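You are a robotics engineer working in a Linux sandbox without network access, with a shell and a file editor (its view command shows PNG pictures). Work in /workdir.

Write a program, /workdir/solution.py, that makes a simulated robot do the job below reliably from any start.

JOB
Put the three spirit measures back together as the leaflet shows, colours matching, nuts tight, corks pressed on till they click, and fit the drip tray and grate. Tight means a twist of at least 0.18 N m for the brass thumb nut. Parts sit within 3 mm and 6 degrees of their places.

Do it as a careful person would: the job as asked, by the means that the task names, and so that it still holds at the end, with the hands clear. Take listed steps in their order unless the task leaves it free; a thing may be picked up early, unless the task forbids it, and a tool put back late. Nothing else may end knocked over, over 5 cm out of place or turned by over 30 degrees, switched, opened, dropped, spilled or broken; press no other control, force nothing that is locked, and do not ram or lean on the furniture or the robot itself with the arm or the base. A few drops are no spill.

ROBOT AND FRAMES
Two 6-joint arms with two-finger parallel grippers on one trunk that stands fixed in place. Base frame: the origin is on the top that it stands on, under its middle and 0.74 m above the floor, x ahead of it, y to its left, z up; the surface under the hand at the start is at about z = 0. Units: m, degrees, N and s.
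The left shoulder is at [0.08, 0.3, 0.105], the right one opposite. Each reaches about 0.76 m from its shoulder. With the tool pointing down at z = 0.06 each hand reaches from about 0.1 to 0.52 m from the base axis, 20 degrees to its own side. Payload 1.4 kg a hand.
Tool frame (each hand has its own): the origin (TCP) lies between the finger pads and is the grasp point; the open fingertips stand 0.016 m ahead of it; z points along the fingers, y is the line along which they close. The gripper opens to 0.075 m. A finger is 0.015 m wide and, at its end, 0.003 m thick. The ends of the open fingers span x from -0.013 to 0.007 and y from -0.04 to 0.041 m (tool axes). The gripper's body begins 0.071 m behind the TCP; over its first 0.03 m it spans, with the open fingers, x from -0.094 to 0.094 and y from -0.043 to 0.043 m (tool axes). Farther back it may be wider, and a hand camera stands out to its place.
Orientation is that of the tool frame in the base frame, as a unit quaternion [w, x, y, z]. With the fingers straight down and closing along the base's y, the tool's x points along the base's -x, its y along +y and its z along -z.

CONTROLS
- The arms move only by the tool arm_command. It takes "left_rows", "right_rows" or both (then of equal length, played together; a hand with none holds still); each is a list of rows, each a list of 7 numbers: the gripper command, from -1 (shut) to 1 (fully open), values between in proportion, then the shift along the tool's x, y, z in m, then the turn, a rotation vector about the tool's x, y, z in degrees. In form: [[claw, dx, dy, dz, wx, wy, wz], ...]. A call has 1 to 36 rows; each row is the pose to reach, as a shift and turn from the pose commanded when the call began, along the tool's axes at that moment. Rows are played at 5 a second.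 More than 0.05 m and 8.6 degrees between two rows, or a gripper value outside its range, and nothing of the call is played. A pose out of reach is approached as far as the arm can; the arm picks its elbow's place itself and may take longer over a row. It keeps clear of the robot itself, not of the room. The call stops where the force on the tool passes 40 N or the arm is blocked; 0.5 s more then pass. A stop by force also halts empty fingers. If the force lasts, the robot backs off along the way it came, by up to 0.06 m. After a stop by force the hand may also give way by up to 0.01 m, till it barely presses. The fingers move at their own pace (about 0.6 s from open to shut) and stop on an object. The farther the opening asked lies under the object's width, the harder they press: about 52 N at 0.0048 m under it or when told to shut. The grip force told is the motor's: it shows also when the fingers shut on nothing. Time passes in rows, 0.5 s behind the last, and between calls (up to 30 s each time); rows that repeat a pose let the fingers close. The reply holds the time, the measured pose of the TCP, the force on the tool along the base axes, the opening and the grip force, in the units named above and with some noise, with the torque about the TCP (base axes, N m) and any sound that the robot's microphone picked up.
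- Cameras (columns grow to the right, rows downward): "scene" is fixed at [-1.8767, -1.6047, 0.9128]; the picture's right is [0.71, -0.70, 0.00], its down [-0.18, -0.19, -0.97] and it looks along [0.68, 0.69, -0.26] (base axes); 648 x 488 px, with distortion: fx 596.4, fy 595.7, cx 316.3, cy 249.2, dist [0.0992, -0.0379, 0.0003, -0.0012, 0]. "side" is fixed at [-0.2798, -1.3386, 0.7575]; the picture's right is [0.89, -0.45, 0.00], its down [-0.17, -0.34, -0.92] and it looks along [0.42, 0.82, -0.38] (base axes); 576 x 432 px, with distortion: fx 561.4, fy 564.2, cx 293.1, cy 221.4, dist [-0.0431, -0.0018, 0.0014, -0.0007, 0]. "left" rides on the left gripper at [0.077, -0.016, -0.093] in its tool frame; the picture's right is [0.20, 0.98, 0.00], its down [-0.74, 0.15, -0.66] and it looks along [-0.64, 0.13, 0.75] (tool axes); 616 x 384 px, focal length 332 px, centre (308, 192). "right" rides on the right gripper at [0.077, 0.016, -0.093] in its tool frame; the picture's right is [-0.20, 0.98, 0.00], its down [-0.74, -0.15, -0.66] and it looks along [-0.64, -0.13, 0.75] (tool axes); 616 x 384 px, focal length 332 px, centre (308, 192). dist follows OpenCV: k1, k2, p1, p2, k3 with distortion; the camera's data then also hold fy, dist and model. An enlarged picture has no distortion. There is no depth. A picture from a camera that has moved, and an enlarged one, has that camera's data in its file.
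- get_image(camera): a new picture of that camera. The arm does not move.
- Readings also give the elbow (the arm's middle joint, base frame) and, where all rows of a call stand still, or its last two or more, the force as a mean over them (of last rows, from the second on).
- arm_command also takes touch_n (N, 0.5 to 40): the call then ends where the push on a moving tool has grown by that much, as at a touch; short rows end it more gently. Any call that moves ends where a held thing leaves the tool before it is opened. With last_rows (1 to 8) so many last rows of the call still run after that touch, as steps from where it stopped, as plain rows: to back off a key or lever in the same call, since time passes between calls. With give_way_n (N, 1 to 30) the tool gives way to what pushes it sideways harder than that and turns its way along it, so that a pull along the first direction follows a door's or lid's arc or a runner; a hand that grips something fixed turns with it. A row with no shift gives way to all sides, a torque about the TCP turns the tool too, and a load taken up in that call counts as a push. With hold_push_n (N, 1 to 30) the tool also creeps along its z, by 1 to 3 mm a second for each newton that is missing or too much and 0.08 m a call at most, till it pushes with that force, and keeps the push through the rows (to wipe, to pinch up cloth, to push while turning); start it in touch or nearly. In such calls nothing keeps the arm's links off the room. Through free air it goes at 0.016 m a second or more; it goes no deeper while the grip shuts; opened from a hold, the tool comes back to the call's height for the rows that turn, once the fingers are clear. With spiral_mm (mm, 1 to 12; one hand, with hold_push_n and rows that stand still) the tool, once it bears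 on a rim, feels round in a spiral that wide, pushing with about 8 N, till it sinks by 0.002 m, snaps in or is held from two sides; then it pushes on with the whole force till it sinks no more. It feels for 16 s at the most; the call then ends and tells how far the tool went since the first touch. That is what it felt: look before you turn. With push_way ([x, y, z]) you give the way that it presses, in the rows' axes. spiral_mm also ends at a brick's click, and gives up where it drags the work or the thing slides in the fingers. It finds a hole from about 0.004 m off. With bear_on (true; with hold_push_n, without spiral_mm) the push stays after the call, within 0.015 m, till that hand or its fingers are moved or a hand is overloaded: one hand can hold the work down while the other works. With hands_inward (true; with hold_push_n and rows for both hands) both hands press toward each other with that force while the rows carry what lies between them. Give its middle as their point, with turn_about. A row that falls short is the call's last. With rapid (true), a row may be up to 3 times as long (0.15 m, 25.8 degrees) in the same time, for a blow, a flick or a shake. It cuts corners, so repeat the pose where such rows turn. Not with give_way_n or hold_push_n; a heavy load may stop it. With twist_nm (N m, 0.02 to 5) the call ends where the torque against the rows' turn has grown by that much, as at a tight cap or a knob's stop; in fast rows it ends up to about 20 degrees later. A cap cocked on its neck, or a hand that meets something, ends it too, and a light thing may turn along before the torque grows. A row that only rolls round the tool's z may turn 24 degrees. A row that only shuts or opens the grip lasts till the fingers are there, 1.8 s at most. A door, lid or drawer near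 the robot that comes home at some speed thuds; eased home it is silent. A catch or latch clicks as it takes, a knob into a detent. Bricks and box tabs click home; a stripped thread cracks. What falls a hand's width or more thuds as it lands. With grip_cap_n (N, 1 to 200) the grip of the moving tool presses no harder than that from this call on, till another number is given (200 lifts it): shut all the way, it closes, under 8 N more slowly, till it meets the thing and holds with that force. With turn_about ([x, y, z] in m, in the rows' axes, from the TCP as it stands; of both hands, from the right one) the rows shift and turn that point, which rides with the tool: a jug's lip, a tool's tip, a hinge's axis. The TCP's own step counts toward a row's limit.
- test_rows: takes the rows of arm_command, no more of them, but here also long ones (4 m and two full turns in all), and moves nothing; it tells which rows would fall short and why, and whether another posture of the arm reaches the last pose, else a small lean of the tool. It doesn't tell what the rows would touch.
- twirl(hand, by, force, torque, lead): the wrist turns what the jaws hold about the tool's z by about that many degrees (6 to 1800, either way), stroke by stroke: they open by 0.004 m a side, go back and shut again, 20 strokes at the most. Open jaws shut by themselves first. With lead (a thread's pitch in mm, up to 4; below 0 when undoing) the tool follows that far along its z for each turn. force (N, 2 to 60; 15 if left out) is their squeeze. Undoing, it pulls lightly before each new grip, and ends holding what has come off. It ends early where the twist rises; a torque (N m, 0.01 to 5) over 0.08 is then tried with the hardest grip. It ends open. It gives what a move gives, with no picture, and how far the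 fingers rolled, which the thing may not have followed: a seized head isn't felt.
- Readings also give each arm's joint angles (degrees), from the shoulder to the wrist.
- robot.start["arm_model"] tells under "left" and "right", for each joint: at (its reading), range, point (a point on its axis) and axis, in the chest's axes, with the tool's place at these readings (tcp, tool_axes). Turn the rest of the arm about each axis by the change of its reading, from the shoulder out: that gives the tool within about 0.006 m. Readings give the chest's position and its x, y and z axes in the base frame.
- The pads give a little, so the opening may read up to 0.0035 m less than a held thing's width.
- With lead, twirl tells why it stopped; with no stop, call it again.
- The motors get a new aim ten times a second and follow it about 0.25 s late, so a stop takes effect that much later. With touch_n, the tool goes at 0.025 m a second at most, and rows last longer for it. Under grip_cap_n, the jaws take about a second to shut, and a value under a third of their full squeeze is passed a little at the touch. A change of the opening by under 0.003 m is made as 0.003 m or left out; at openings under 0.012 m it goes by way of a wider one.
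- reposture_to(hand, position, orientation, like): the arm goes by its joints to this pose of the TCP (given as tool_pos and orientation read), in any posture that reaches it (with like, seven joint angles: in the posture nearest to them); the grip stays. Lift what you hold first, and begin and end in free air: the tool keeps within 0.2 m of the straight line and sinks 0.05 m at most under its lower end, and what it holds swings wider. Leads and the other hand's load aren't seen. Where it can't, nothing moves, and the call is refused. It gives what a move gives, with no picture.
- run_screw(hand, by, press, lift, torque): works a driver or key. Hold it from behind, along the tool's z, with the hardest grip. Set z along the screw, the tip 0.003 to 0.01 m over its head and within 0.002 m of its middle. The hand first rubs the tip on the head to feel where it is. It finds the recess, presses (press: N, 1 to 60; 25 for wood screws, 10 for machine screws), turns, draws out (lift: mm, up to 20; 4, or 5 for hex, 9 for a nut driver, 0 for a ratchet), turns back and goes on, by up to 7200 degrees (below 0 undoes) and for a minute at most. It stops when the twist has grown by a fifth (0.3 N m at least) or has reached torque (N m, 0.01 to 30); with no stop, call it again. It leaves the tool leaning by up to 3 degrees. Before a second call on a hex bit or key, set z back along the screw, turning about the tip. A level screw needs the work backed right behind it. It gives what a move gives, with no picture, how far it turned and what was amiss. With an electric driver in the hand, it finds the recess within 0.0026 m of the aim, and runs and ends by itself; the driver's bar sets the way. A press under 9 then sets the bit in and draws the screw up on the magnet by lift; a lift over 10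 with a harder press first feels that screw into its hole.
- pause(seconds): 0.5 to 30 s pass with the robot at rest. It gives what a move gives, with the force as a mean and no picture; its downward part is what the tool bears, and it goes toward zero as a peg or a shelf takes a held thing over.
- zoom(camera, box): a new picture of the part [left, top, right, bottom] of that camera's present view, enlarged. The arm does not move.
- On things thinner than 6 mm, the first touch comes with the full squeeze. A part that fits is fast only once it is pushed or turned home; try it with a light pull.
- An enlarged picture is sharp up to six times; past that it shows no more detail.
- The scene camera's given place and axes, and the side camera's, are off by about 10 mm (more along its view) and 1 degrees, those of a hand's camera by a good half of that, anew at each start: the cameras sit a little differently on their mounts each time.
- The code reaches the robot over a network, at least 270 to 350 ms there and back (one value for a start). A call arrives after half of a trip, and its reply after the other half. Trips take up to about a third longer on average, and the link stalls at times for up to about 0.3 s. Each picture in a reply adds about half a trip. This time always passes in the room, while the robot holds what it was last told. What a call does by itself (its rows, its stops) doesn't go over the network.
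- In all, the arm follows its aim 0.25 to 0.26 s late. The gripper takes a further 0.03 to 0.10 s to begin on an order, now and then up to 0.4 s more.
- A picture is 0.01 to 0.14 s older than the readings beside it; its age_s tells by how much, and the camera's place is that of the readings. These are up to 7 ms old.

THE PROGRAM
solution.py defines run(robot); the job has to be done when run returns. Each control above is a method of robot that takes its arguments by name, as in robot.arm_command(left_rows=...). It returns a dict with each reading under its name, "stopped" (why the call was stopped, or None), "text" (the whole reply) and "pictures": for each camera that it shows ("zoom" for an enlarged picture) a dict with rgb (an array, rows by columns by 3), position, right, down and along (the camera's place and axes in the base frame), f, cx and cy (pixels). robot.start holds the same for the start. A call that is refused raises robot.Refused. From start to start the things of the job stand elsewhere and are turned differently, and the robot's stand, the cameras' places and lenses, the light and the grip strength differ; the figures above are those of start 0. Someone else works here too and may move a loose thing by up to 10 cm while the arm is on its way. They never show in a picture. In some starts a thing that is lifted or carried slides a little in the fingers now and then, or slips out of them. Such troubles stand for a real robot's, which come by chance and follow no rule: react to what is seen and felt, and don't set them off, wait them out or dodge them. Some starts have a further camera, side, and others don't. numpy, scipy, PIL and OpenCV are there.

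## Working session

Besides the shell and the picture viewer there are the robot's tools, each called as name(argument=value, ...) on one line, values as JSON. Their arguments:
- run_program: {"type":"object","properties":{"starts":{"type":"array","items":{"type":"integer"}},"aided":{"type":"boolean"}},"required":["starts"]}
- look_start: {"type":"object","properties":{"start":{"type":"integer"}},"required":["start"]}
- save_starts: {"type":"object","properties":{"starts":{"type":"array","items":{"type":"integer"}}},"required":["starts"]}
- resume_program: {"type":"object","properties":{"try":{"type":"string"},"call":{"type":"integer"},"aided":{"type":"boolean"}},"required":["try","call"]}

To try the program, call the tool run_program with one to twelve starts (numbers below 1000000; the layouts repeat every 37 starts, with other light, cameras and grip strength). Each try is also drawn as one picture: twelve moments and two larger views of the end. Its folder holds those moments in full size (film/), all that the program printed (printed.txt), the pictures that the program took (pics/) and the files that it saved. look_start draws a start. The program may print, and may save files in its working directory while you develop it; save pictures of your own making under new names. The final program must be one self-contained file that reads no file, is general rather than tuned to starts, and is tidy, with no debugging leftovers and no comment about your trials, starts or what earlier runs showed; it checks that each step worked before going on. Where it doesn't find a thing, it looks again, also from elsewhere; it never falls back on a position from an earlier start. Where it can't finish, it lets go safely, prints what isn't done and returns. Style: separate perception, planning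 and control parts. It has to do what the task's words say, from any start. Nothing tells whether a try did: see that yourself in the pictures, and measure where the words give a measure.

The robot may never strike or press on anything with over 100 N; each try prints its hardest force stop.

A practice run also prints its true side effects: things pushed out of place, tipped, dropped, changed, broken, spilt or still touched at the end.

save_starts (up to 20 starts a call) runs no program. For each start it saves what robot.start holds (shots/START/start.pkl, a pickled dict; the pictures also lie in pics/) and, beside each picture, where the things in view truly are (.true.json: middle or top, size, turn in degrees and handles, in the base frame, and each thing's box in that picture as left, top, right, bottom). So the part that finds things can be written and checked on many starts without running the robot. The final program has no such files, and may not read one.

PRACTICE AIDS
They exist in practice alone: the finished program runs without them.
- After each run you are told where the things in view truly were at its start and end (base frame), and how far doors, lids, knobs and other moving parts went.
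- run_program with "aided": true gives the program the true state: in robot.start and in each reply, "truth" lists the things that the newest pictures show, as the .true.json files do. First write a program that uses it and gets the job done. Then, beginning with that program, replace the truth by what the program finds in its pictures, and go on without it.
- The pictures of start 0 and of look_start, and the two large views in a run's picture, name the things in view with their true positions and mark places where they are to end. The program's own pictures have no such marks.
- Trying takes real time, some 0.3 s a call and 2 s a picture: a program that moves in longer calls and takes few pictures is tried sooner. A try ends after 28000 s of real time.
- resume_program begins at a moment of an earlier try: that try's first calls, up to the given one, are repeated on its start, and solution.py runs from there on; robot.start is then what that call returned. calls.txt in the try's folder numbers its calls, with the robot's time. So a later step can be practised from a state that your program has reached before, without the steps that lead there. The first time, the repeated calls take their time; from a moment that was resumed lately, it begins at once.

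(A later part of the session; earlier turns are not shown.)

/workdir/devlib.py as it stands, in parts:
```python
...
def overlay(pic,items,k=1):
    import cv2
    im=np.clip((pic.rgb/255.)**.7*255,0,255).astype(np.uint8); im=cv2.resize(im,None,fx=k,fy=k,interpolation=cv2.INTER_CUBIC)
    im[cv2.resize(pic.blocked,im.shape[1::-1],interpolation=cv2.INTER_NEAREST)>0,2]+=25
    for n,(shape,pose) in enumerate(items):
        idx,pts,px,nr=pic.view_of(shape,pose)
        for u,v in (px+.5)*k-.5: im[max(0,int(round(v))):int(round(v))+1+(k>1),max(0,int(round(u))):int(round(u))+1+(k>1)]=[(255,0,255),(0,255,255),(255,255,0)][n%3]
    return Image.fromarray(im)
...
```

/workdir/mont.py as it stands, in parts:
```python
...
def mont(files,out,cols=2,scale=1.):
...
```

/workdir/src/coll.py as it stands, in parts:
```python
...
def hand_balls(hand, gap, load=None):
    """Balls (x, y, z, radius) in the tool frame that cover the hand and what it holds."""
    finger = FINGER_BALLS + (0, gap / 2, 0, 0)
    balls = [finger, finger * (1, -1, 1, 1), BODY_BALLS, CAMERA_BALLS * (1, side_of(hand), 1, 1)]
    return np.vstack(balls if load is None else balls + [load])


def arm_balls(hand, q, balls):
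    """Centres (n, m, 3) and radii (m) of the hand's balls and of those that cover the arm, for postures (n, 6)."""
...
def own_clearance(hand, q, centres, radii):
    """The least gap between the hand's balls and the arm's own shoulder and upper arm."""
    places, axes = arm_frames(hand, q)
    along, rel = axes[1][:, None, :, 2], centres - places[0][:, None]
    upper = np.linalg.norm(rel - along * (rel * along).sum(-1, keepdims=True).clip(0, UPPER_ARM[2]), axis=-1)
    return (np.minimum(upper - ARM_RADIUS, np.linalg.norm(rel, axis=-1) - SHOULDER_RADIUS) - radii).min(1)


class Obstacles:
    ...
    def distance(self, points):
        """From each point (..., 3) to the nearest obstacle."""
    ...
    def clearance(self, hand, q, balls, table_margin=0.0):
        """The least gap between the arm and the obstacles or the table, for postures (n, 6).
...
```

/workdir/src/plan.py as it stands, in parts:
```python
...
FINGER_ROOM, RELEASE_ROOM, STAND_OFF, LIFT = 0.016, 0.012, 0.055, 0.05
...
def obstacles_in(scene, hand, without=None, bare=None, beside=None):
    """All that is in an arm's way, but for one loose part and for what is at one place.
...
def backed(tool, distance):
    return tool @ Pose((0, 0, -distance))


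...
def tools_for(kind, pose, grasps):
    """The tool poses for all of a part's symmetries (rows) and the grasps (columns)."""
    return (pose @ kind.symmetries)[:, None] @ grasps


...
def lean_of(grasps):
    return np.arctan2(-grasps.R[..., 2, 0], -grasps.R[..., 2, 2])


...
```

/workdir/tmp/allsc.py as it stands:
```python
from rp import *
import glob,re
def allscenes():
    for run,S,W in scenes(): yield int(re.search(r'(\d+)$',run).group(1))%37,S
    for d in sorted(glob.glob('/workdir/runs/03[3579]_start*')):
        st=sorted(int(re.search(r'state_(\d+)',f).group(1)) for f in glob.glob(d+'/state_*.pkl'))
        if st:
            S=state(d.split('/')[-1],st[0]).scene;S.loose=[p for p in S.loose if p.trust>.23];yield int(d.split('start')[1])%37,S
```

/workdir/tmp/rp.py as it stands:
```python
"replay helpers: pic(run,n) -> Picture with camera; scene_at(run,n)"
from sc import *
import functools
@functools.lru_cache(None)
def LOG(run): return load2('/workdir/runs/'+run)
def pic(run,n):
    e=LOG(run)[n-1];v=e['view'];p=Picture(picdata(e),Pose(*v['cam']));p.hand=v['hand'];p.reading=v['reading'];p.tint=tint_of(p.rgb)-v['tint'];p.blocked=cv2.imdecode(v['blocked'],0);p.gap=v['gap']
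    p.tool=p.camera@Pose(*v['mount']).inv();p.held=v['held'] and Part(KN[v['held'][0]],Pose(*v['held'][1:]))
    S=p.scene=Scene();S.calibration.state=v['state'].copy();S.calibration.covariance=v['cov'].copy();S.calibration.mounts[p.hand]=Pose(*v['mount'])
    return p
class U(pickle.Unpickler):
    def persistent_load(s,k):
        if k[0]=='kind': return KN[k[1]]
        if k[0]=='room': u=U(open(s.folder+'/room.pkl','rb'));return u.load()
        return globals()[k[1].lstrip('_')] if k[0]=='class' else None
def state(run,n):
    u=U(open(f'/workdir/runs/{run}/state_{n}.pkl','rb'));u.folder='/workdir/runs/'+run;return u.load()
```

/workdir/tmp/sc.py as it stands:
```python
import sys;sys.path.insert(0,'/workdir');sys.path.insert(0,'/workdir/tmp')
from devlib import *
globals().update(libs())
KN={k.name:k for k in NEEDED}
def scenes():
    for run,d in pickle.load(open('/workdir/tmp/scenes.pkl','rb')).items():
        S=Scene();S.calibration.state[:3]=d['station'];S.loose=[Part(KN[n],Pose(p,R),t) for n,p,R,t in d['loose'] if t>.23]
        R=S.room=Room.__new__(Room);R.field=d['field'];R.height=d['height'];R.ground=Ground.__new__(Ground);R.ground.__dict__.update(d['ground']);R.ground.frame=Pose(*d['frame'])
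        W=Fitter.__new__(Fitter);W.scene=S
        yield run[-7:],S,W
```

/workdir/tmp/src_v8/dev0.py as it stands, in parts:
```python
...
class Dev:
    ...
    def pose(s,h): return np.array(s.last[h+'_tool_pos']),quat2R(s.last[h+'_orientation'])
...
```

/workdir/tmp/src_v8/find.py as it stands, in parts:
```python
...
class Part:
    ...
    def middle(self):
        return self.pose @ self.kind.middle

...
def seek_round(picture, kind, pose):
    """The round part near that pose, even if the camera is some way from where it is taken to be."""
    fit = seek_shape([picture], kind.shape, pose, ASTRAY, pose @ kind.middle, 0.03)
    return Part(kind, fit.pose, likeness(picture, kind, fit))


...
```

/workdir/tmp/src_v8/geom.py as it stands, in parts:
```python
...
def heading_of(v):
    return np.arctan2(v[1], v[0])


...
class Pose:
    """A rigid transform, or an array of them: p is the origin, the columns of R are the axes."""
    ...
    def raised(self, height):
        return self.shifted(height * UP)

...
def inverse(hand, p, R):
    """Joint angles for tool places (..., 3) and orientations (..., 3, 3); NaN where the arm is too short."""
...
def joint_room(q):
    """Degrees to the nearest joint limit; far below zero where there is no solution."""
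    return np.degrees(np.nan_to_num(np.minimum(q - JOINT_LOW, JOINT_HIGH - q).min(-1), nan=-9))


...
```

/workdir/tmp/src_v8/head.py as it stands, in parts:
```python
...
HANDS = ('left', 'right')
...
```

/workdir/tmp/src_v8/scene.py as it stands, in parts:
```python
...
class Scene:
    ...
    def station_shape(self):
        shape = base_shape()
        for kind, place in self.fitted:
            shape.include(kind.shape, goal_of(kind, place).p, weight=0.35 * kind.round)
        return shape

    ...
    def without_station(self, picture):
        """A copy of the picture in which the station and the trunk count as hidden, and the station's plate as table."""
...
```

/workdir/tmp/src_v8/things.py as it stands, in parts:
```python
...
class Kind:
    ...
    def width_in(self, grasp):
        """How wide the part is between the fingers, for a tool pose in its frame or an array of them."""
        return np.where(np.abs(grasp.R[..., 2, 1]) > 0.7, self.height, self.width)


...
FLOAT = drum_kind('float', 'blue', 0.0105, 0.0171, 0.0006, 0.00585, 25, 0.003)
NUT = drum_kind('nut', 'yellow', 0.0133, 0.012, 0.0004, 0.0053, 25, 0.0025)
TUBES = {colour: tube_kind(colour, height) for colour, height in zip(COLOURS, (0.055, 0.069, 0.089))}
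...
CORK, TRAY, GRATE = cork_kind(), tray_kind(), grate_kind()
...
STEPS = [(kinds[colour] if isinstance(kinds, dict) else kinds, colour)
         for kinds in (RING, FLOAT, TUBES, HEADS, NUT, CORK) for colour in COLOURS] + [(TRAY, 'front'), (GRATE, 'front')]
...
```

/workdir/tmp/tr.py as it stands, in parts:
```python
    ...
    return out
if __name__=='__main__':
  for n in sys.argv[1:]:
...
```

```bash
cd /workdir/tmp; sed -n 85,117p ../src/things.py; sed -n 161,223p ../src/things.py; cat > why.py <<'E'
from allsc import *
SC=dict(allscenes())
def why(S,part,top=3):
    kind=part.kind;pose=part.pose.raised(-(part.pose@kind.hull)[:,2].min())
    for hand in HANDS:
        o=obstacles_in(S,hand,part);T=tools_for(kind,pose,kind.grasps);sh=T.p.shape[:2];W=np.broadcast_to(kind.width_in(kind.grasps)+FINGER_ROOM,sh).ravel()
        L=np.broadcast_to(np.degrees(lean_of(kind.grasps)),sh).ravel()
        T=Pose(T.p.reshape(-1,3),T.R.reshape(-1,3,3));st=[T,backed(T,STAND_OFF),T.raised(LIFT)];Q=[inverse(hand,s.p,s.R) for s in st]
        room=np.min([joint_room(q) for q in Q],0);i=np.flatnonzero((room>0)&(np.abs(T.R[:,2,1])<.1))
        if not len(i): print(hand,'no reach',room.max());continue
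        G=np.array([o.clearance(hand,q[i],hand_balls(hand,W[i][0]),.02) for q in Q]);print(hand,len(i),'in reach')
        for j in np.argsort(-G.min(0))[:top]:
            k=i[j];s=G[:,j].argmin();b=hand_balls(hand,W[k]);c,r=arm_balls(hand,Q[s][k][None],b);d=o.distance(c)[0]-r;m=d.argmin()
            print('   lean',L[k].round(),'head',np.degrees(heading_of(-T.R[k,:,0]+T.R[k,:,2])).round(),'gaps',(G[:,j]*1000).round(),'room',room[k].round(),'ball',m,c[0,m].round(3),round(d[m]*1000),'roomd',round((S.room.distance(c[0,m][None])[0]-r[m])*1000),'own',(own_clearance(hand,Q[s][k][None],c[:,:len(b)],b[:,3])*1000).round())
if __name__=='__main__':
  for n,k,xy in ((26,FLOAT,(.129,.288)),(25,FLOAT,(.03,.18)),(25,CORK,(.31,.05)),(30,NUT,(-.03,-.32)),(30,CORK,(.13,-.26)),(24,GRATE,(.34,-.73)),(27,GRATE,(.46,-.15)),(2,TRAY,(.61,.06))):
    S=SC[n];p=min([p for p in S.loose if p.kind is k],key=lambda p:np.linalg.norm(p.middle[:2]-xy));print('==',n,k.name,p.middle.round(3),p.pose.R[:,2].round(1),round(p.trust,2))
    S2=copy.copy(S);order=[a for a,b in STEPS];S2.loose=[x for x in S.loose if order.index(x.kind)>=order.index(k)];why(S2,p)
E
python3 why.py
```

```text
    side = side_of(hand)
    right, along = unit([-0.2022 * side, 0.9793, 0]), unit([-0.6428, -0.1327 * side, 0.7545])
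    return Pose((0.0775, 0.016 * side, -0.0935), np.c_[right, np.cross(along, right), along])


class Kind:
    """A sort of part. Its frame stands in the middle of its foot, z up as it sits when fitted.

    grasps are tool poses in that frame, symmetries the poses in which the part looks the same, and rests the
    ways it can lie on the table. It is held by a place 'width' wide, with 'squeeze' newtons."""

    def __init__(self, name, colour, shape, half_size, height, width, squeeze, grasps, symmetries, rests):
        self.name, self.colour, self.shape, self.half_size, self.height = name, colour, shape, np.array(half_size), height
        self.width, self.squeeze, self.rests = width, squeeze, rests
        self.grasps, self.symmetries = Pose.stack(grasps), Pose.stack(symmetries)
        self.round = half_size[0] == half_size[1]
        self.reversible = self.round and len(rests) == 2
        self.turned_over = Pose((0, 0, height), about(1, np.pi))
        self.middle = np.array([0, 0, height / 2])
        around = np.radians(np.arange(0, 360, 30 if self.round else 90) + 45)
        rim = np.c_[np.cos(around), np.sin(around)] * half_size * (1.04 if self.round else 2 ** 0.5)
        self.hull = np.array([(x, y, z) for x, y in rim for z in (0, height)])
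        cells = [max(1, round(size / 0.016)) for size in (2 * half_size[0], 2 * half_size[1], height)]
        grid = itertools.product(*[(np.arange(n) + 0.5) / n - 0.5 for n in cells])
        self.cells = np.array([c for c in grid if not self.round or np.hypot(*c[:2]) < 0.4]) * (*2 * self.half_size, height)
        self.cells += self.middle
        self.cell_radius = min(0.011, 0.7 * height)

    def width_in(self, grasp):
        """How wide the part is between the fingers, for a tool pose in its frame or an array of them."""
        return np.where(np.abs(grasp.R[..., 2, 1]) > 0.7, self.height, self.width)


def long_kind(name, shape, half_size, height, holds, floor):
    """Each hold is a point near one end and the heading of the thin wall that is pinched there; the other end has its like."""
    grasps = [grasp_at(np.multiply(point, (1, end, 1)), heading + turn, lean, floor) for point, heading in holds
              for end in (1, -1) for turn in (0, np.pi) for lean in np.radians(np.arange(-60, 61, 7.5))]
    rests = [Pose(), Pose((-height / 2, 0, half_size[0]), about(1, np.pi / 2))]
    return Kind(name, None, shape, half_size, height, 0.003, 200, grasps, [Pose(), Pose(R=about(2, np.pi))], rests)


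def tray_kind():
    (x, y), top, bead, wall, floor = (0.02715, 0.11), 0.0172, 0.001, 0.0029, 0.0037
    shape = Shape()
    shape.box((-x, -y, 0), (x, y, floor), bead, weight=0)
    for side in (1, -1):
        shape.box((side * (x - bead) - bead, -y, 0), (side * (x - bead) + bead, y, top), bead, weight=0)
        shape.box((-x, side * (y - bead) - bead, 0), (x, side * (y - bead) + bead, top), bead, weight=0)
        for inset, z, radius, weight in ((bead, top - bead, bead, 1), (bead, bead, bead, 1), (wall, floor, 0, 0.5)):
            shape.line((side * (x - inset), -0.104, z), (side * (x - inset), 0.104, z), radius, 0.004, weight)
            shape.line((-0.021, side * (y - inset), z), (0.021, side * (y - inset), z), radius, 0.002, 1.5 * weight)
    holds = [((-0.026, 0.075, 0.013), np.pi / 2), ((-0.026, 0.093, 0.013), np.pi / 2), ((0, 0.1087, 0.013), 0)]
    return long_kind('tray', shape, (x, y), top, holds, 0.0065)


def grate_kind():
    shape, half, end, top = Shape(), 0.0027, 0.1055, 0.0128
    for x in np.arange(-2, 3) * 0.01028:
        shape.box((x - half, -end, GRATE_LEGS), (x + half, end, top), weight=0)
        for side in (1, -1):
            shape.line((x + side * half, -0.103, top), (x + side * half, 0.103, top), step=0.006)
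            shape.line((x - 0.0018, side * end, top), (x + 0.0018, side * end, top), weight=2)
    for y in (0.0426, -0.0426):
        shape.box((-0.0014, y - 0.0109, top), (0.0014, y + 0.0109, 0.026), step=0.0021, weight=1.5)
    for y in (-0.1006, 0, 0.1006):
        shape.box((-0.0225, y - 0.0019, 0), (0.0225, y + 0.0019, GRATE_LEGS), step=0.004, weight=0.4)
        for side in (1, -1):
            shape.line((-0.021, y + side * 0.0019, GRATE_LEGS), (0.021, y + side * 0.0019, GRATE_LEGS), step=0.003)
    return long_kind('grate', shape, (0.0233, end), 0.026, [((0, 0.0426, 0.021), np.pi / 2)], 0.0158)


SPIGOT, TRAY_FLOOR, GRATE_LEGS = 0.007, 0.0034, 0.01
NUT_REST, CORK_GAP = 0.008, 0.0053      # a loose nut over its head; a pressed cork over its nut
PITCH = 0.00125
BAND = (0.0112, 0.0158)         # of a tube, from either end
LEANS = np.radians(np.arange(-175, 181, 5))
RING = drum_kind('ring', 'orange', 0.02205, 0.008, 0.0005, 0.0157, 8, 0.001)
FLOAT = drum_kind('float', 'blue', 0.0105, 0.0171, 0.0006, 0.00585, 25, 0.003)
NUT = drum_kind('nut', 'yellow', 0.0133, 0.012, 0.0004, 0.0053, 25, 0.0025)
TUBES = {colour: tube_kind(colour, height) for colour, height in zip(COLOURS, (0.055, 0.069, 0.089))}
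HEADS = {colour: head_kind(colour) for colour in COLOURS}
CORK, TRAY, GRATE = cork_kind(), tray_kind(), grate_kind()
NEEDED = {**dict.fromkeys((RING, FLOAT, NUT, CORK), 3), **dict.fromkeys((*TUBES.values(), *HEADS.values(), TRAY, GRATE), 1)}

# The leaflet's steps. A place is the colour of a rod, or the front of the station.
STEPS = [(kinds[colour] if isinstance(kinds, dict) else kinds, colour)
         for kinds in (RING, FLOAT, TUBES, HEADS, NUT, CORK) for colour in COLOURS] + [(TRAY, 'front'), (GRATE, 'front')]


def goal_of(kind, place):
    """Where a part belongs, in the station's frame."""
    if not kind.round:
        return Pose((TRAY_X, 0, PLATE_HIGH[2] + TRAY_FLOOR * (kind is GRATE)))
    stack = [RING, TUBES[place], HEADS[place], NUT, CORK]
    feet = np.cumsum([BEAM_HIGH[2], RING.height, stack[1].height - SPIGOT, stack[2].height, NUT.height + CORK_GAP])
    return Pose((0, ROD_Y[place], SEAT_TOP if kind is FLOAT else feet[stack.index(kind)]))
== 26 float [0.135 0.293 0.009] [0. 0. 1.] 0.93
left 562 in reach
   lean -25.0 head 30.0 gaps [-0.  4. -0.] room 10.0 ball 61 [0.292 0.365 0.124] 6 roomd 330 own [-0.]
   lean -45.0 head 14.0 gaps [-3. 17. -2.] room 4.0 ball 39 [0.258 0.288 0.024] 3 roomd 397 own [-0.]
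   lean -20.0 head 30.0 gaps [-2. 10. -3.] room 10.0 ball 0 [0.124 0.31  0.058] 29 roomd 318 own [-3.]
right 150 in reach
   lean 50.0 head 130.0 gaps [-11.  21.  -5.] room 30.0 ball 49 [0.213 0.172 0.017] -11 roomd 412 own [234.]
   lean 55.0 head 120.0 gaps [-14.  18.  -7.] room 50.0 ball 14 [0.119 0.26  0.121] -7 roomd 360 own [248.]
   lean 55.0 head 110.0 gaps [-14.  18. -11.] room 59.0 ball 14 [0.113 0.263 0.121] -12 roomd 355 own [251.]
== 25 float [0.033 0.178 0.009] [0. 0. 1.] 0.94
left 495 in reach
   lean -30.0 head -150.0 gaps [ 1. 18.  1.] room 9.0 ball 15 [0.024 0.196 0.009] 1 roomd 217 own [14.]
   lean -25.0 head -150.0 gaps [ 0. 19.  1.] room 11.0 ball 9 [0.005 0.127 0.05 ] 0 roomd 240 own [12.]
   lean -35.0 head -150.0 gaps [-0. 17.  0.] room 7.0 ball 8 [0.017 0.134 0.054] 0 roomd 243 own [16.]
right 345 in reach
   lean 40.0 head 110.0 gaps [2. 5. 3.] room 58.0 ball 11 [0.019 0.127 0.074] 2 roomd 251 own [245.]
   lean 45.0 head 110.0 gaps [-2. -1.  5.] room 53.0 ball 11 [0.021 0.122 0.07 ] -2 roomd 255 own [244.]
   lean 40.0 head 120.0 gaps [-1.  5. -2.] room 60.0 ball 29 [0.055 0.2   0.172] -2 roomd 250 own [240.]
== 25 cork [0.311 0.05  0.012] [0. 1. 0.] 0.71
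left 31 in reach
   lean -60.0 head -90.0 gaps [-2. 37. 10.] room 45.0 ball 15 [0.29  0.045 0.009] -3 roomd 327 own [174.]
   lean -180.0 head 0.0 gaps [-2. 17. 10.] room 7.0 ball 15 [0.31  0.026 0.009] -2 roomd 305 own [178.]
   lean -180.0 head 0.0 gaps [-2.  9.  9.] room 18.0 ball 23 [0.316 0.016 0.068] -2 roomd 293 own [197.]
right 34 in reach
   lean -180.0 head 0.0 gaps [ 1. 11. 11.] room 7.0 ball 23 [0.316 0.016 0.068] -2 roomd 293 own [199.]
   lean 95.0 head 90.0 gaps [-4. -4. -4.] room 14.0 ball 47 [ 0.3   -0.012  0.183] -4 roomd 344 own [149.]
   lean 105.0 head 90.0 gaps [-3. -4. -3.] room 28.0 ball 3 [0.289 0.029 0.076] -4 roomd 329 own [185.]
== 30 nut [-0.033 -0.322  0.006] [0. 0. 1.] 0.7
left 127 in reach
   lean 50.0 head -60.0 gaps [-20. -32. -35.] room 20.0 ball 14 [-0.009 -0.296  0.172] -35 roomd 353 own [226.]
   lean 50.0 head -70.0 gaps [-11. -22. -36.] room 35.0 ball 14 [-0.005 -0.3    0.172] -36 roomd 349 own [237.]
   lean 55.0 head -70.0 gaps [-17. -24. -37.] room 40.0 ball 14 [-0.009 -0.291  0.17 ] -37 roomd 356 own [244.]
right 365 in reach
   lean -30.0 head -100.0 gaps [1. 9. 2.] room 11.0 ball 14 [-0.018 -0.432  0.041] 19 roomd 188 own [1.]
   lean -25.0 head -100.0 gaps [ 3. 10. -0.] room 11.0 ball 1 [-0.01  -0.329  0.063] 34 roomd 302 own [-0.]
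   lean -35.0 head -100.0 gaps [-1.  9.  4.] room 10.0 ball 14 [-0.019 -0.434  0.031] 12 roomd 185 own [-1.]
== 30 cork [ 0.129 -0.265  0.012] [0. 1. 0.] 0.67
left 13 in reach
   lean -35.0 head -90.0 gaps [-14.   1.  -7.] room 61.0 ball 26 [ 0.097 -0.211  0.06 ] -9 roomd 344 own [253.]
   lean -40.0 head -90.0 gaps [-16.   4. -10.] room 66.0 ball 29 [ 0.097 -0.258  0.121] -16 roomd 354 own [252.]
   lean -45.0 head -90.0 gaps [-24.   4. -12.] room 62.0 ball 29 [ 0.097 -0.268  0.122] -24 roomd 354 own [248.]
right 47 in reach
   lean -180.0 head 0.0 gaps [ 2. 18.  4.] room 6.0 ball 61 [ 0.325 -0.256  0.076] 13 roomd 102 own [2.]
   lean -180.0 head 0.0 gaps [-4. 12.  2.] room 8.0 ball 0 [ 0.127 -0.241  0.009] 32 roomd 323 own [-4.]
   lean -180.0 head 0.0 gaps [-8.  6.  0.] room 10.0 ball 0 [ 0.128 -0.241  0.009] 33 roomd 322 own [-8.]
== 24 grate [ 0.32 -0.75  0.01] [0. 0. 1.] 0.76
left no reach -515.662015617741
right no reach -515.662015617741
== 27 grate [ 0.462 -0.152  0.011] [0. 0. 1.] 0.74
left 12 in reach
   lean 53.0 head -84.0 gaps [-7. 26. 36.] room 51.0 ball 0 [ 0.469 -0.111  0.023] -7 roomd 66 own [246.]
   lean 53.0 head -84.0 gaps [-7. 26. 36.] room 51.0 ball 0 [ 0.469 -0.111  0.023] -7 roomd 66 own [246.]
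   lean 45.0 head -84.0 gaps [-7. 31. 38.] room 45.0 ball 0 [ 0.469 -0.111  0.023] -7 roomd 66 own [238.]
right 80 in reach
   lean 53.0 head 96.0 gaps [-7. 14. 17.] room 2.0 ball 0 [ 0.456 -0.193  0.023] -7 roomd 89 own [198.]
   lean 53.0 head 96.0 gaps [-7. 14. 17.] room 2.0 ball 0 [ 0.456 -0.193  0.023] -7 roomd 89 own [198.]
   lean 45.0 head 96.0 gaps [-7. 23. 22.] room 7.0 ball 0 [ 0.456 -0.194  0.023] -7 roomd 89 own [202.]
== 2 tray [0.618 0.068 0.006] [0. 0. 1.] 0.89
left 57 in reach
   lean 38.0 head -90.0 gaps [30. 73. 80.] room 24.0 ball 50 [0.15  0.268 0.179] 88 roomd 243 own [217.]
   lean 38.0 head -90.0 gaps [30. 73. 80.] room 24.0 ball 50 [0.15  0.268 0.179] 88 roomd 243 own [217.]
   lean 38.0 head 0.0 gaps [30. 73. 75.] room 56.0 ball 49 [0.387 0.075 0.051] 72 roomd 349 own [242.]
right 19 in reach
   lean 38.0 head 0.0 gaps [30. 58. 64.] room 14.0 ball 56 [ 0.364 -0.046  0.269] 45 roomd 295 own [225.]
   lean 38.0 head 0.0 gaps [30. 58. 60.] room 28.0 ball 57 [ 0.386 -0.015  0.26 ] 49 roomd 296 own [228.]
   lean 45.0 head 0.0 gaps [15. 54. 59.] room 38.0 ball 57 [ 0.379 -0.019  0.249] 36 roomd 296 own [238.]
```

```bash
cd /workdir/runs; grep -v "^ *[0-9]* *\(station\|down\|held\|twist\|turned\|gap\|view\|push\)" 035_start30/notes.txt | awk '$1>570 && $1<1130' | cut -c1-190 | head -70; grep loose 035_start30/notes.txt; echo; grep -v "^ *[0-9]* *\(station\|down\|held\|twist\|turned\|gap\|view\|push\)" 035_start28/notes.txt | awk '$1>415' | cut -c1-190 | head -24
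```

```text
 571 seated [0.605 0.443 0.378] [-0.336  0.432  0.444]
 575 check yellow head yellow [0.377 0.248 0.945] [ 0.238 -0.411  0.249] 0.72
 575 == state yellow head yellow t=906 cpu=100
 579 inspect nut -> nut [ 0.079 -0.03   0.007] [0. 0. 1.] 0.74
 579 move nut right cost 1.04 lean 35.0 None
 583 take nut right [-3.2  5.4  4.1] 0.72
 585   # right hand out of reach, approached as far as the arm can: row 3 (row 3: the arm would meet the robot's body; short by 0.007 m and 0.0 degrees)
 585 TROUBLE the right arm was held up: out of reach
 591 inspect nut -> nut [ 0.078 -0.025  0.009] [0. 0. 1.] 0.75
 591 move nut right cost 2.38 lean 40.0 None
 594 take nut right [-0.5 -1.3  2.6] 0.72
 599   # right hand out of reach, approached as far as the arm can: row 2 (row 2: the arm would meet the robot's body; short by 0.004 m and 0.0 degrees)
 599 TROUBLE the right arm was held up: out of reach
 605 inspect nut -> nut [ 0.078 -0.024  0.009] [0. 0. 1.] 0.75
 605 move nut right cost 3.86 lean 40.0 None
 608 take nut right [-0.6 -2.   1.2] 0.71
 613   # right hand out of reach, approached as far as the arm can: row 1 (row 1: the arm would meet the robot's body; short by 0.005 m and 1.0 degrees)
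 613 TROUBLE the right arm was held up: out of reach
 619 inspect nut -> nut [ 0.079 -0.025  0.008] [0. 0. 1.] 0.74
 619 move nut right cost 3.65 lean 45.0 None
 622 take nut right [ 0.3 -0.5  3.4] 0.73
 623   # right hand out of reach, approached as far as the arm can: row 1 (row 1: the arm would meet the robot's body; short by 0.005 m and 0.0 degrees)
 623 TROUBLE the right arm was held up: out of reach
 629 inspect nut -> nut [ 0.081 -0.023  0.008] [0. 0. 1.] 0.73
 629 move nut left cost 2.18 lean 40.0 None
 633 take nut left [-2.8 -6.5  1.6] 0.74
 640 gripped 0.0261 21.1 [2.2 0.1 1.2]
 642 bring 0.3
 651 enter 35.3 [ 0.291  0.18  -0.653] [ 0.01  -0.184  0.008]
 657 check nut red [1.6 8.1 0.2] [-1.2  0.9  8.1] 0.68
 657 strokes left 142.5 35.0 28 28
 759   # stopped in row 35 (left hand): the torque grew by the amount asked; the commanded pose is now the measured one
 766   # stopped in row 2 (left hand): the torque grew by the amount asked; the commanded pose is now the measured one
 771 == state nut red t=1324 cpu=120
 775 inspect nut -> nut [-0.041 -0.33   0.01 ] [0. 0. 1.] 0.76
 778 inspect nut -> nut [ 0.016 -0.433  0.005] [0. 0. 1.] 0.7
 778 move nut right cost 2.62 lean -35.0 None
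 781 take nut right [ 2.1 -5.1  0.1] 0.87
 788 gripped 0.0254 27.0 [-2.3 -0.5  4. ]
 790 bring 1.8
 802 enter 35.3 [0.055 0.36  0.483] [ 0.013 -0.135  0.22 ]
 808 check nut green [0.2 5.  0.9] [-0.1  0.2  5. ] 0.88
 809 strokes left 137.5 45.0 27 27
 901   # stopped in row 17 (left hand): the torque grew by the amount asked; the commanded pose is now the measured one
 909 == state nut green t=1657 cpu=129
 909 not there nut [-0.041 -0.33   0.01 ] False 1
 938 not there nut [-0.041 -0.328  0.006] False 1
 953 not there nut [-0.029 -0.34   0.006] False 1
 968 not there nut [-0.028 -0.327  0.006] False 1
 968 TROUBLE no nut is to be found
 970 check nut yellow [0. 8. 0.] [0. 0. 8.] 0.0
 974 check nut yellow [ 6.2 -6.3 22.8] [-3.9  0.6 -5.8] 0.41
 976 check nut yellow [ 6.9 -6.3 20.1] [-0.6 -4.9 -5.9] 0.41
 980 check nut yellow [ 6.7 -6.4 19.3] [-3.6 -3.1 -6.1] 0.42
 982 check nut yellow [ 6.  -4.9  3. ] [ 5.6  2.6 -4.9] 0.38
 982 retake nut right 0.93 40.0
 986 take nut right [-3.7 -6.1 -1.3] 0.39
 996 gripped 0.0408 26.9 [-1.2 -2.7 -4.2]
 996 TROUBLE the fingers did not close on the nut
1026 TROUBLE the left arm has no free way
1027 not there nut [-0.04  -0.327  0.006] False 1
1054 not there nut [-0.04  -0.327  0.006] False 1
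1069 not there nut [-0.028 -0.34   0.006] False 1
1084 not there nut [-0.029 -0.327  0.006] False 1
1084 TROUBLE no nut is to be found
1086 check nut yellow [0. 8. 0.] [0. 0. 8.] 0.0
1090 check nut yellow [ 6.6 -6.9 20. ] [-4.4  1.1 -6.5] 0.44
1092 check nut yellow [ 4.8 -5.1  4. ] [-3.4  3.5 -5.1] 0.42
1096 check nut yellow [ 6.7 -6.6 16.3] [ 1.3  4.9 -6.3] 0.42
1098 check nut yellow [ 6.7 -7.5 10.8] [ 5.3 -2.  -7.4] 0.38
  71    loose ring[0.23 0.43]0.91 ring[0.03 0.16]0.94 nut[ 0.08 -0.03]0.93 float[0.17 0.18]0.95 tray[0.4  0.28]0.53 ring[0.38 0.07]0.92 yellow head[ 0.1  -0.11]0.90 red head[ 0.27 -0.28]0.89 grate[ 0.34 -0.37]0.70 green head[ 0.36 -0.12]0.77 float[0.26 0.13]0.76 float[ 0.3  -0.05]0.72 cork[-0.03 -0.15]0.71 nut[-0.03 -0.32]0.70 cork[ 0.31 -0.2 ]0.70 cork[ 0.13 -0.27]0.67 nut[ 0.01 -0.44]0.62 ring[0.25 0.46]0.48 red tube[0.49 0.14]0.83 green tube[0.1  0.12]0.83 yellow tube[0.26 0.36]0.74

 419 check green tube green [0.317 0.313 0.529] [0.413 0.355 0.314] 0.76
 419 == state green tube green t=763 cpu=82
 423 inspect yellow tube -> yellow tube [ 0.406 -0.021  0.045] [0. 0. 1.] 0.73
 423 move yellow tube right cost 5.11 lean 10.0 [0.16 0.04 0.  ]
 427 take yellow tube right [ 5.   6.9 -2.2] 0.38
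 427 TROUBLE the yellow tube is no longer there
 431 inspect yellow tube -> yellow tube [ 0.405 -0.021  0.044] [0. 0. 1.] 0.75
 431 move yellow tube right cost 6.62 lean 10.0 [0.16 0.04 0.  ]
 434 take yellow tube right [ 4.7  6.5 -0.5] 0.38
 434 TROUBLE the yellow tube is no longer there
 438 inspect yellow tube -> yellow tube [ 0.405 -0.021  0.044] [0. 0. 1.] 0.74
 438 move yellow tube left cost 7.03 lean 15.0 [0.3  0.16 0.  ]
 441 take yellow tube left [ 4.2  8.8 -2.4] 0.36
 441 TROUBLE the yellow tube is no longer there
 445 inspect yellow tube -> yellow tube [ 0.407 -0.017  0.044] [0. 0. 1.] 0.77
 445 move yellow tube left cost 7.1 lean 15.0 [0.3  0.16 0.  ]
 448 take yellow tube left [ 1.7  5.  -2. ] 0.36
 448 TROUBLE the yellow tube is no longer there
 452 inspect yellow tube -> yellow tube [ 0.407 -0.018  0.043] [0. 0. 1.] 0.77
 452 move yellow tube right cost 7.66 lean 15.0 [0.16 0.04 0.  ]
 455 take yellow tube right [ 2.7  2.9 -0.5] 0.34
 455 TROUBLE the yellow tube is no longer there
 460 inspect yellow tube -> yellow tube [ 0.405 -0.021  0.044] [0. 0. 1.] 0.74
 460 move yellow tube right cost 9.14 lean 10.0 [0.16 0.04 0.  ]
```

```bash
cd /workdir/tmp; cat > v.py <<'E'
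from rp import *
R='035_start28';W=state(R,419);S=W.scene;ims=[]
for n in (427,434,441,448):
    p=pic(R,n);S.calibration=p.scene.calibration;k=TUBES['yellow'];pose=Pose((.405,-.021,0))
    a=seek_round(p,k,pose);p2=S.without_station(p);b=seek_round(p2,k,pose);print(n,a.middle,a.trust,b.middle,b.trust)
    ims.append(overlay(p2,[(k.shape,b.pose)]))
mont(ims,2)
E
python3 v.py; sed -n 1,60p ../devlib.py | grep -n "def " ; grep -n "^def seek_round" -B45 -A22 ../src/find.py
```

```text
427 [ 0.4108 -0.0141  0.043 ] 0.3758667603000547 [ 0.4104 -0.0141  0.0428] 0.7702444657220797
434 [ 0.4101 -0.0142  0.0431] 0.37933171088137574 [ 0.4099 -0.0142  0.0431] 0.7572454219634964
441 [ 0.4091 -0.0118  0.0409] 0.35234449343558816 [ 0.4095 -0.0118  0.0411] 0.8160535995692166
448 [ 0.4089 -0.012   0.0422] 0.35888805916637356 [ 0.4087 -0.012   0.0413] 0.813669964875532
6:def loadpic(path):
9:def ortho(M):
11:def overlay(pic,items,k=1):
19:def loadlog(run):
24:def picdata(e):
26:def load2(run):
37:def gam(a,g=.7): return Image.fromarray(((np.asarray(a)/255.)**g*255).astype(np.uint8))
38:def show(run,ns,cols=3,scale=1,g=.7):
44:def libs(names='head geom track things calib find scene coll plan arm look work'):
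119-            shares.append(np.clip((3 * contrast @ BAND_TINTS[kind.colour] - 2 * np.linalg.norm(contrast)) / 0.06, 0, 1))
120-    return np.mean(shares) if shares else 0.0
121-
122-
123-def colour_share(picture, kind, pose):
124-    """From 0 to 1: how much of an opaque part shows its colour."""
125-    tints = tints_at(picture, pose @ (kind.middle + (kind.hull - kind.middle) * (0.8, 0.8, 0.5)))
126-    return min(1.0, has_colour(tints, kind.colour).mean() / 0.6) if len(tints) else 0.0
127-
128-
129-def outline_mask(picture, kind, pose, grow=0.0):
130-    """The pixels that a part covers, when it is grown on all sides."""
131-    pixels = picture.project(pose @ (kind.hull + grow * unit(kind.hull - kind.middle) + grow * np.sign(kind.hull) * (not kind.round)))
132-    mask = np.zeros_like(picture.blocked)
133-    cv2.fillConvexPoly(mask, cv2.convexHull(pixels.clip(-2e4, 2e4).round().astype(np.int32)), 1)
134-    return (mask > 0) & (picture.blocked == 0)
135-
136-
137-def lies_free(picture, kind, pose):
138-    """From 0 to 1: whether there is table round the part, and whether that shows through it if it is a tube."""
139-    inside, off_table = outline_mask(picture, kind, pose), np.linalg.norm(picture.tint, axis=2)
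140-    rim = outline_mask(picture, kind, pose, 0.012) & ~outline_mask(picture, kind, pose, 0.004)
141-    if not inside.any() or not rim.any():
142-        return 0.0
143-    clear = np.mean(off_table[inside] < 0.1)
144-    filling = clear - 0.2 if kind in TUBES.values() else 1.0 if kind is GRATE and pose.R[2, 2] < 0.7 else 0.7 - clear
145-    return np.clip(min(np.mean(off_table[rim] < 0.085) - 0.5, filling) / 0.3, 0, 1)
146-
147-
148-def likeness(picture, kind, fit):
149-    """From 0 to 1: how well the fitted part agrees with the picture in edges and in colour."""
150-    if fit.count < 12:
151-        return 0.0
152-    if not kind.round:
153-        return fit.support
154-    return fit.support * (0.5 + 0.5 * (band_share if kind in TUBES.values() else colour_share)(picture, kind, fit.pose))
155-
156-
157-def fit_part(picture, kind, pose, reach, spread=RESTING, turns=(0,), others=()):
158-    """The part near that pose; it is sought in one picture and then fitted to the others as well."""
159-    middle = pose @ kind.middle
160-    fit = fit_shape([picture, *others], kind.shape, pose, spread, middle, reach, turned_about(pose, middle, turns), 0.0012)
161-    return Part(kind, fit.pose, likeness(picture, kind, fit))
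162-
163-
164:def seek_round(picture, kind, pose):
165-    """The round part near that pose, even if the camera is some way from where it is taken to be."""
166-    fit = seek_shape([picture], kind.shape, pose, ASTRAY, pose @ kind.middle, 0.03)
167-    return Part(kind, fit.pose, likeness(picture, kind, fit))
168-
169-
170-def seek_long(pictures, kind, pose, spread, reach=0.025):
171-    """The long part near that pose; it is sought in the first picture and then fitted to them all."""
172-    axes = np.kron(np.eye(2), about(2, heading_of(pose.R[:, 1]) - np.pi / 2))
173-    fit = seek_shape(pictures, kind.shape, pose, axes @ covariance_of(spread) @ axes.T, pose @ kind.middle, reach)
174-    lengthwise = fit.pose.R[:, 1]
175-    ends_shown = min(1.0, 0.0007 ** 2 * lengthwise @ fit.information[:3, :3] @ lengthwise)
176-    return Part(kind, fit.pose, likeness(pictures[0], kind, fit) * ends_shown)
177-
178-
179-def identify(picture, part, kinds):
180-    """Of those kinds, the one that explains a close picture of a spotted part best, with its pose."""
181-    def attempts(kind, rest):
182-        if not kind.round:
183-            poses = [resting(rest, part.middle, heading_of(part.length) + turn) for turn in (np.pi / 2, -np.pi / 2)]
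184-            return [seek_long([picture], kind, pose, LONG_RESTING) for pose in poses[:1 if rest is kind.rests[0] else 2]]
185-        lying = abs(rest.R[2, 2]) < 0.5
186-        return [fit_part(picture, kind, resting(rest, part.middle, yaw), 0.02 + kind.height / 4, turns=range(-40, 41, 10) if lying else (0,))Traceback (most recent call last):
    format = EXTENSION[ext]
             ~~~~~~~~~^^^^^
KeyError: ''

The above exception was the direct cause of the following exception:

Traceback (most recent call last):
  File "/workdir/tmp/v.py", line 7, in <module>
    mont(ims,2)
    ~~~~^^^^^^^
  File "/workdir/mont.py", line 11, in mont
    M.save(out)
    ~~~~~~^^^^^
ValueError: unknown file extension: 
```

```bash
cd /workdir/tmp; sed -n 1,60p ../runs/035_start27/notes.txt | cut -c1-170 | tail -42; cat ../mont.py; cat > v.py <<'E'
from rp import *
R='035_start27';W=state(R,99);S=W.scene;ims=[]
for n in (117,118,121,122):
    e=LOG(R)[n-1];print(n,e['name'])
    if 'view' not in e: continue
    p=pic(R,n);S.calibration=p.scene.calibration
    ims.append(overlay(p,[(S.station_shape(),S.station)]))
mont(ims,'m.png',2)
E
python3 v.py
```

```text
  65 inspect yellow tube -> yellow tube [0.484 0.359 0.047] [0. 0. 1.] 0.72
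  65 == state survey t=145 cpu=40
  65    loose float[0.6  0.32]0.95 ring[0.39 0.43]0.97 ring[0.23 0.36]0.95 float[0.54 0.29]0.92 red head[ 0.12 -0.13]0.82 green head[ 0.24 -0.42]0.80 yellow head[ 0.32 -0
  68 inspect ring -> ring [ 0.233  0.361 -0.   ] [0. 0. 1.] 0.72
  68 move ring left cost 1.55 lean -30.0 None
  71 take ring left [-9.7  0.8 -6.1] 0.81
  76 gripped 0.0432 6.1 [0.2 0.7 3.8]
  78   held ring [3.8 0.1 0.5] [-0.2 -3.8 -0.6] 0.84 290 gap 0.0432
  78 bring 0.8
  80   held ring [ 0.118 -0.077 -0.108] [-0.118  0.214 -0.195] 0.81 287 gap 0.0432
  81   station left doubt [1.9 1.5 2.5] shift [-0.5 -2.  -1.6 -0.1  0.1 -0.4] 0.86 1138
  84   held ring [-0.139 -0.001  0.048] [-0.113  0.012 -0.413] 0.75 287 gap 0.0432
  85   station left doubt [2.  1.3 2.2] shift [ 4.7  1.4 -2.6  0.2 -0.2  0.5] 0.61 334
  91 enter 16.4 [-1.8 -0.1 -0.3] [ 0.122 -0.164 -0.227]
  92   down 4.1 at 0.6 [-0.367 -0.41 ] [-1.   0.2  1. ]
  93   down 2.0 at -0.2 [-1.1 -1.1] [ 1.6 -0.4  1.4]
  94   held ring [ 0.233  0.099 -0.474] [0.097 0.532 0.129] 0.7 288 gap 0.0432
  95   station left doubt [1.3 0.9 1.3] shift [-0.195 -0.9   -1.     0.025  0.192 -0.011] 0.6 312
  95 seated [1.1 1.3 1. ] [-1.  -0.4  1.3]
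  99   station left doubt [1.6 1.1 1.4] shift [ 1.7  1.6 -1.3  0.5 -0.3  0.1] 0.69 207
  99 check ring red [0.6 1.2 0.2] [-0.6 -0.1  1.2] 0.72
  99 == state ring red t=194 cpu=44
 103 inspect ring -> ring [0.388 0.429 0.008] [0. 0. 1.] 0.71
 103 move ring left cost 2.54 lean -25.0 None
 106 take ring left [ 0.4 -1.2 -3.6] 0.8
 112 gripped 0.0429 6.1 [0.2 0.7 2.8]
 114   held ring [3.6 0.1 1.3] [-0.1 -4.1 -0.1] 0.81 300 gap 0.0429
 114 bring 1.0
 117   held ring [0.033 0.017 0.152] [ 0.016 -0.439  0.046] 0.79 297 gap 0.0429
 118   station left doubt [1.9 2.5 3. ] shift [-1.4 -7.   2.2 -1.4  0.3 -0.2] 0.49 1848
 121   held ring [ 0.531 -0.077 -0.747] [-0.2 -1.9 -0.4] 0.7 291 gap 0.0429
 122   station left doubt [1.6 2.  2.4] shift [-4.1  1.7 -1.1  0.4  0.2 -0. ] 0.41 1299
 128 enter 16.4 [-0.7  1.6 -2.6] [0.364 0.216 0.21 ]
 129   down 2.0 at 11.6 [0.4 2. ] [-3.2  1.7  6.2]
 131   stirred 11.9 [0.5 1.7] [-3.3 -1.8  7.1]
 133   stirred 11.7 [0.3 1.6] [-1.7  0.1  7. ]
 135   stirred 11.5 [0.4 1.5] [-2.5  0.1  7.5]
 137   stirred 11.5 [0.6 1.8] [-2.4 -2.3  8.3]
 139   held ring [ 1.2 -0.  -6.3] [ -0.2 -13.3   1.4] 0.75 264 gap 0.0424
 140   station left doubt [1.6 2.1 2.5] shift [-3.1  2.3 -0.6  0.3  0.4  0.1] 0.42 1282
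 146 enter 16.4 [0.873 0.713 0.571] [ 0.706 -0.325  0.174]
 147   down 5.0 at 18.2 [1.4 1.4] [-3.  -0.2  6.8]
import sys
from PIL import Image, ImageDraw
def mont(files,out,cols=2,scale=1.):
    ims=[Image.open(f).convert('RGB') if isinstance(f,str) else f for f in files]
    w=int(max(i.width for i in ims)*scale);h=int(max(i.height for i in ims)*scale)
    M=Image.new('RGB',(w*cols,h*((len(ims)+cols-1)//cols)))
    for k,(i,f) in enumerate(zip(ims,files)):
        i=i.resize((int(i.width*scale),int(i.height*scale)),Image.LANCZOS) if scale!=1 else i.copy()
        if isinstance(f,str): ImageDraw.Draw(i).text((3,3),f.split('/')[-1],fill='yellow')
        M.paste(i,(k%cols*w,k//cols*h))
    M.save(out)
if __name__=='__main__': mont(sys.argv[3:],'tmp/m.png',int(sys.argv[1]),float(sys.argv[2]))
117 zoom
118 get_image
121 zoom
122 get_image
```

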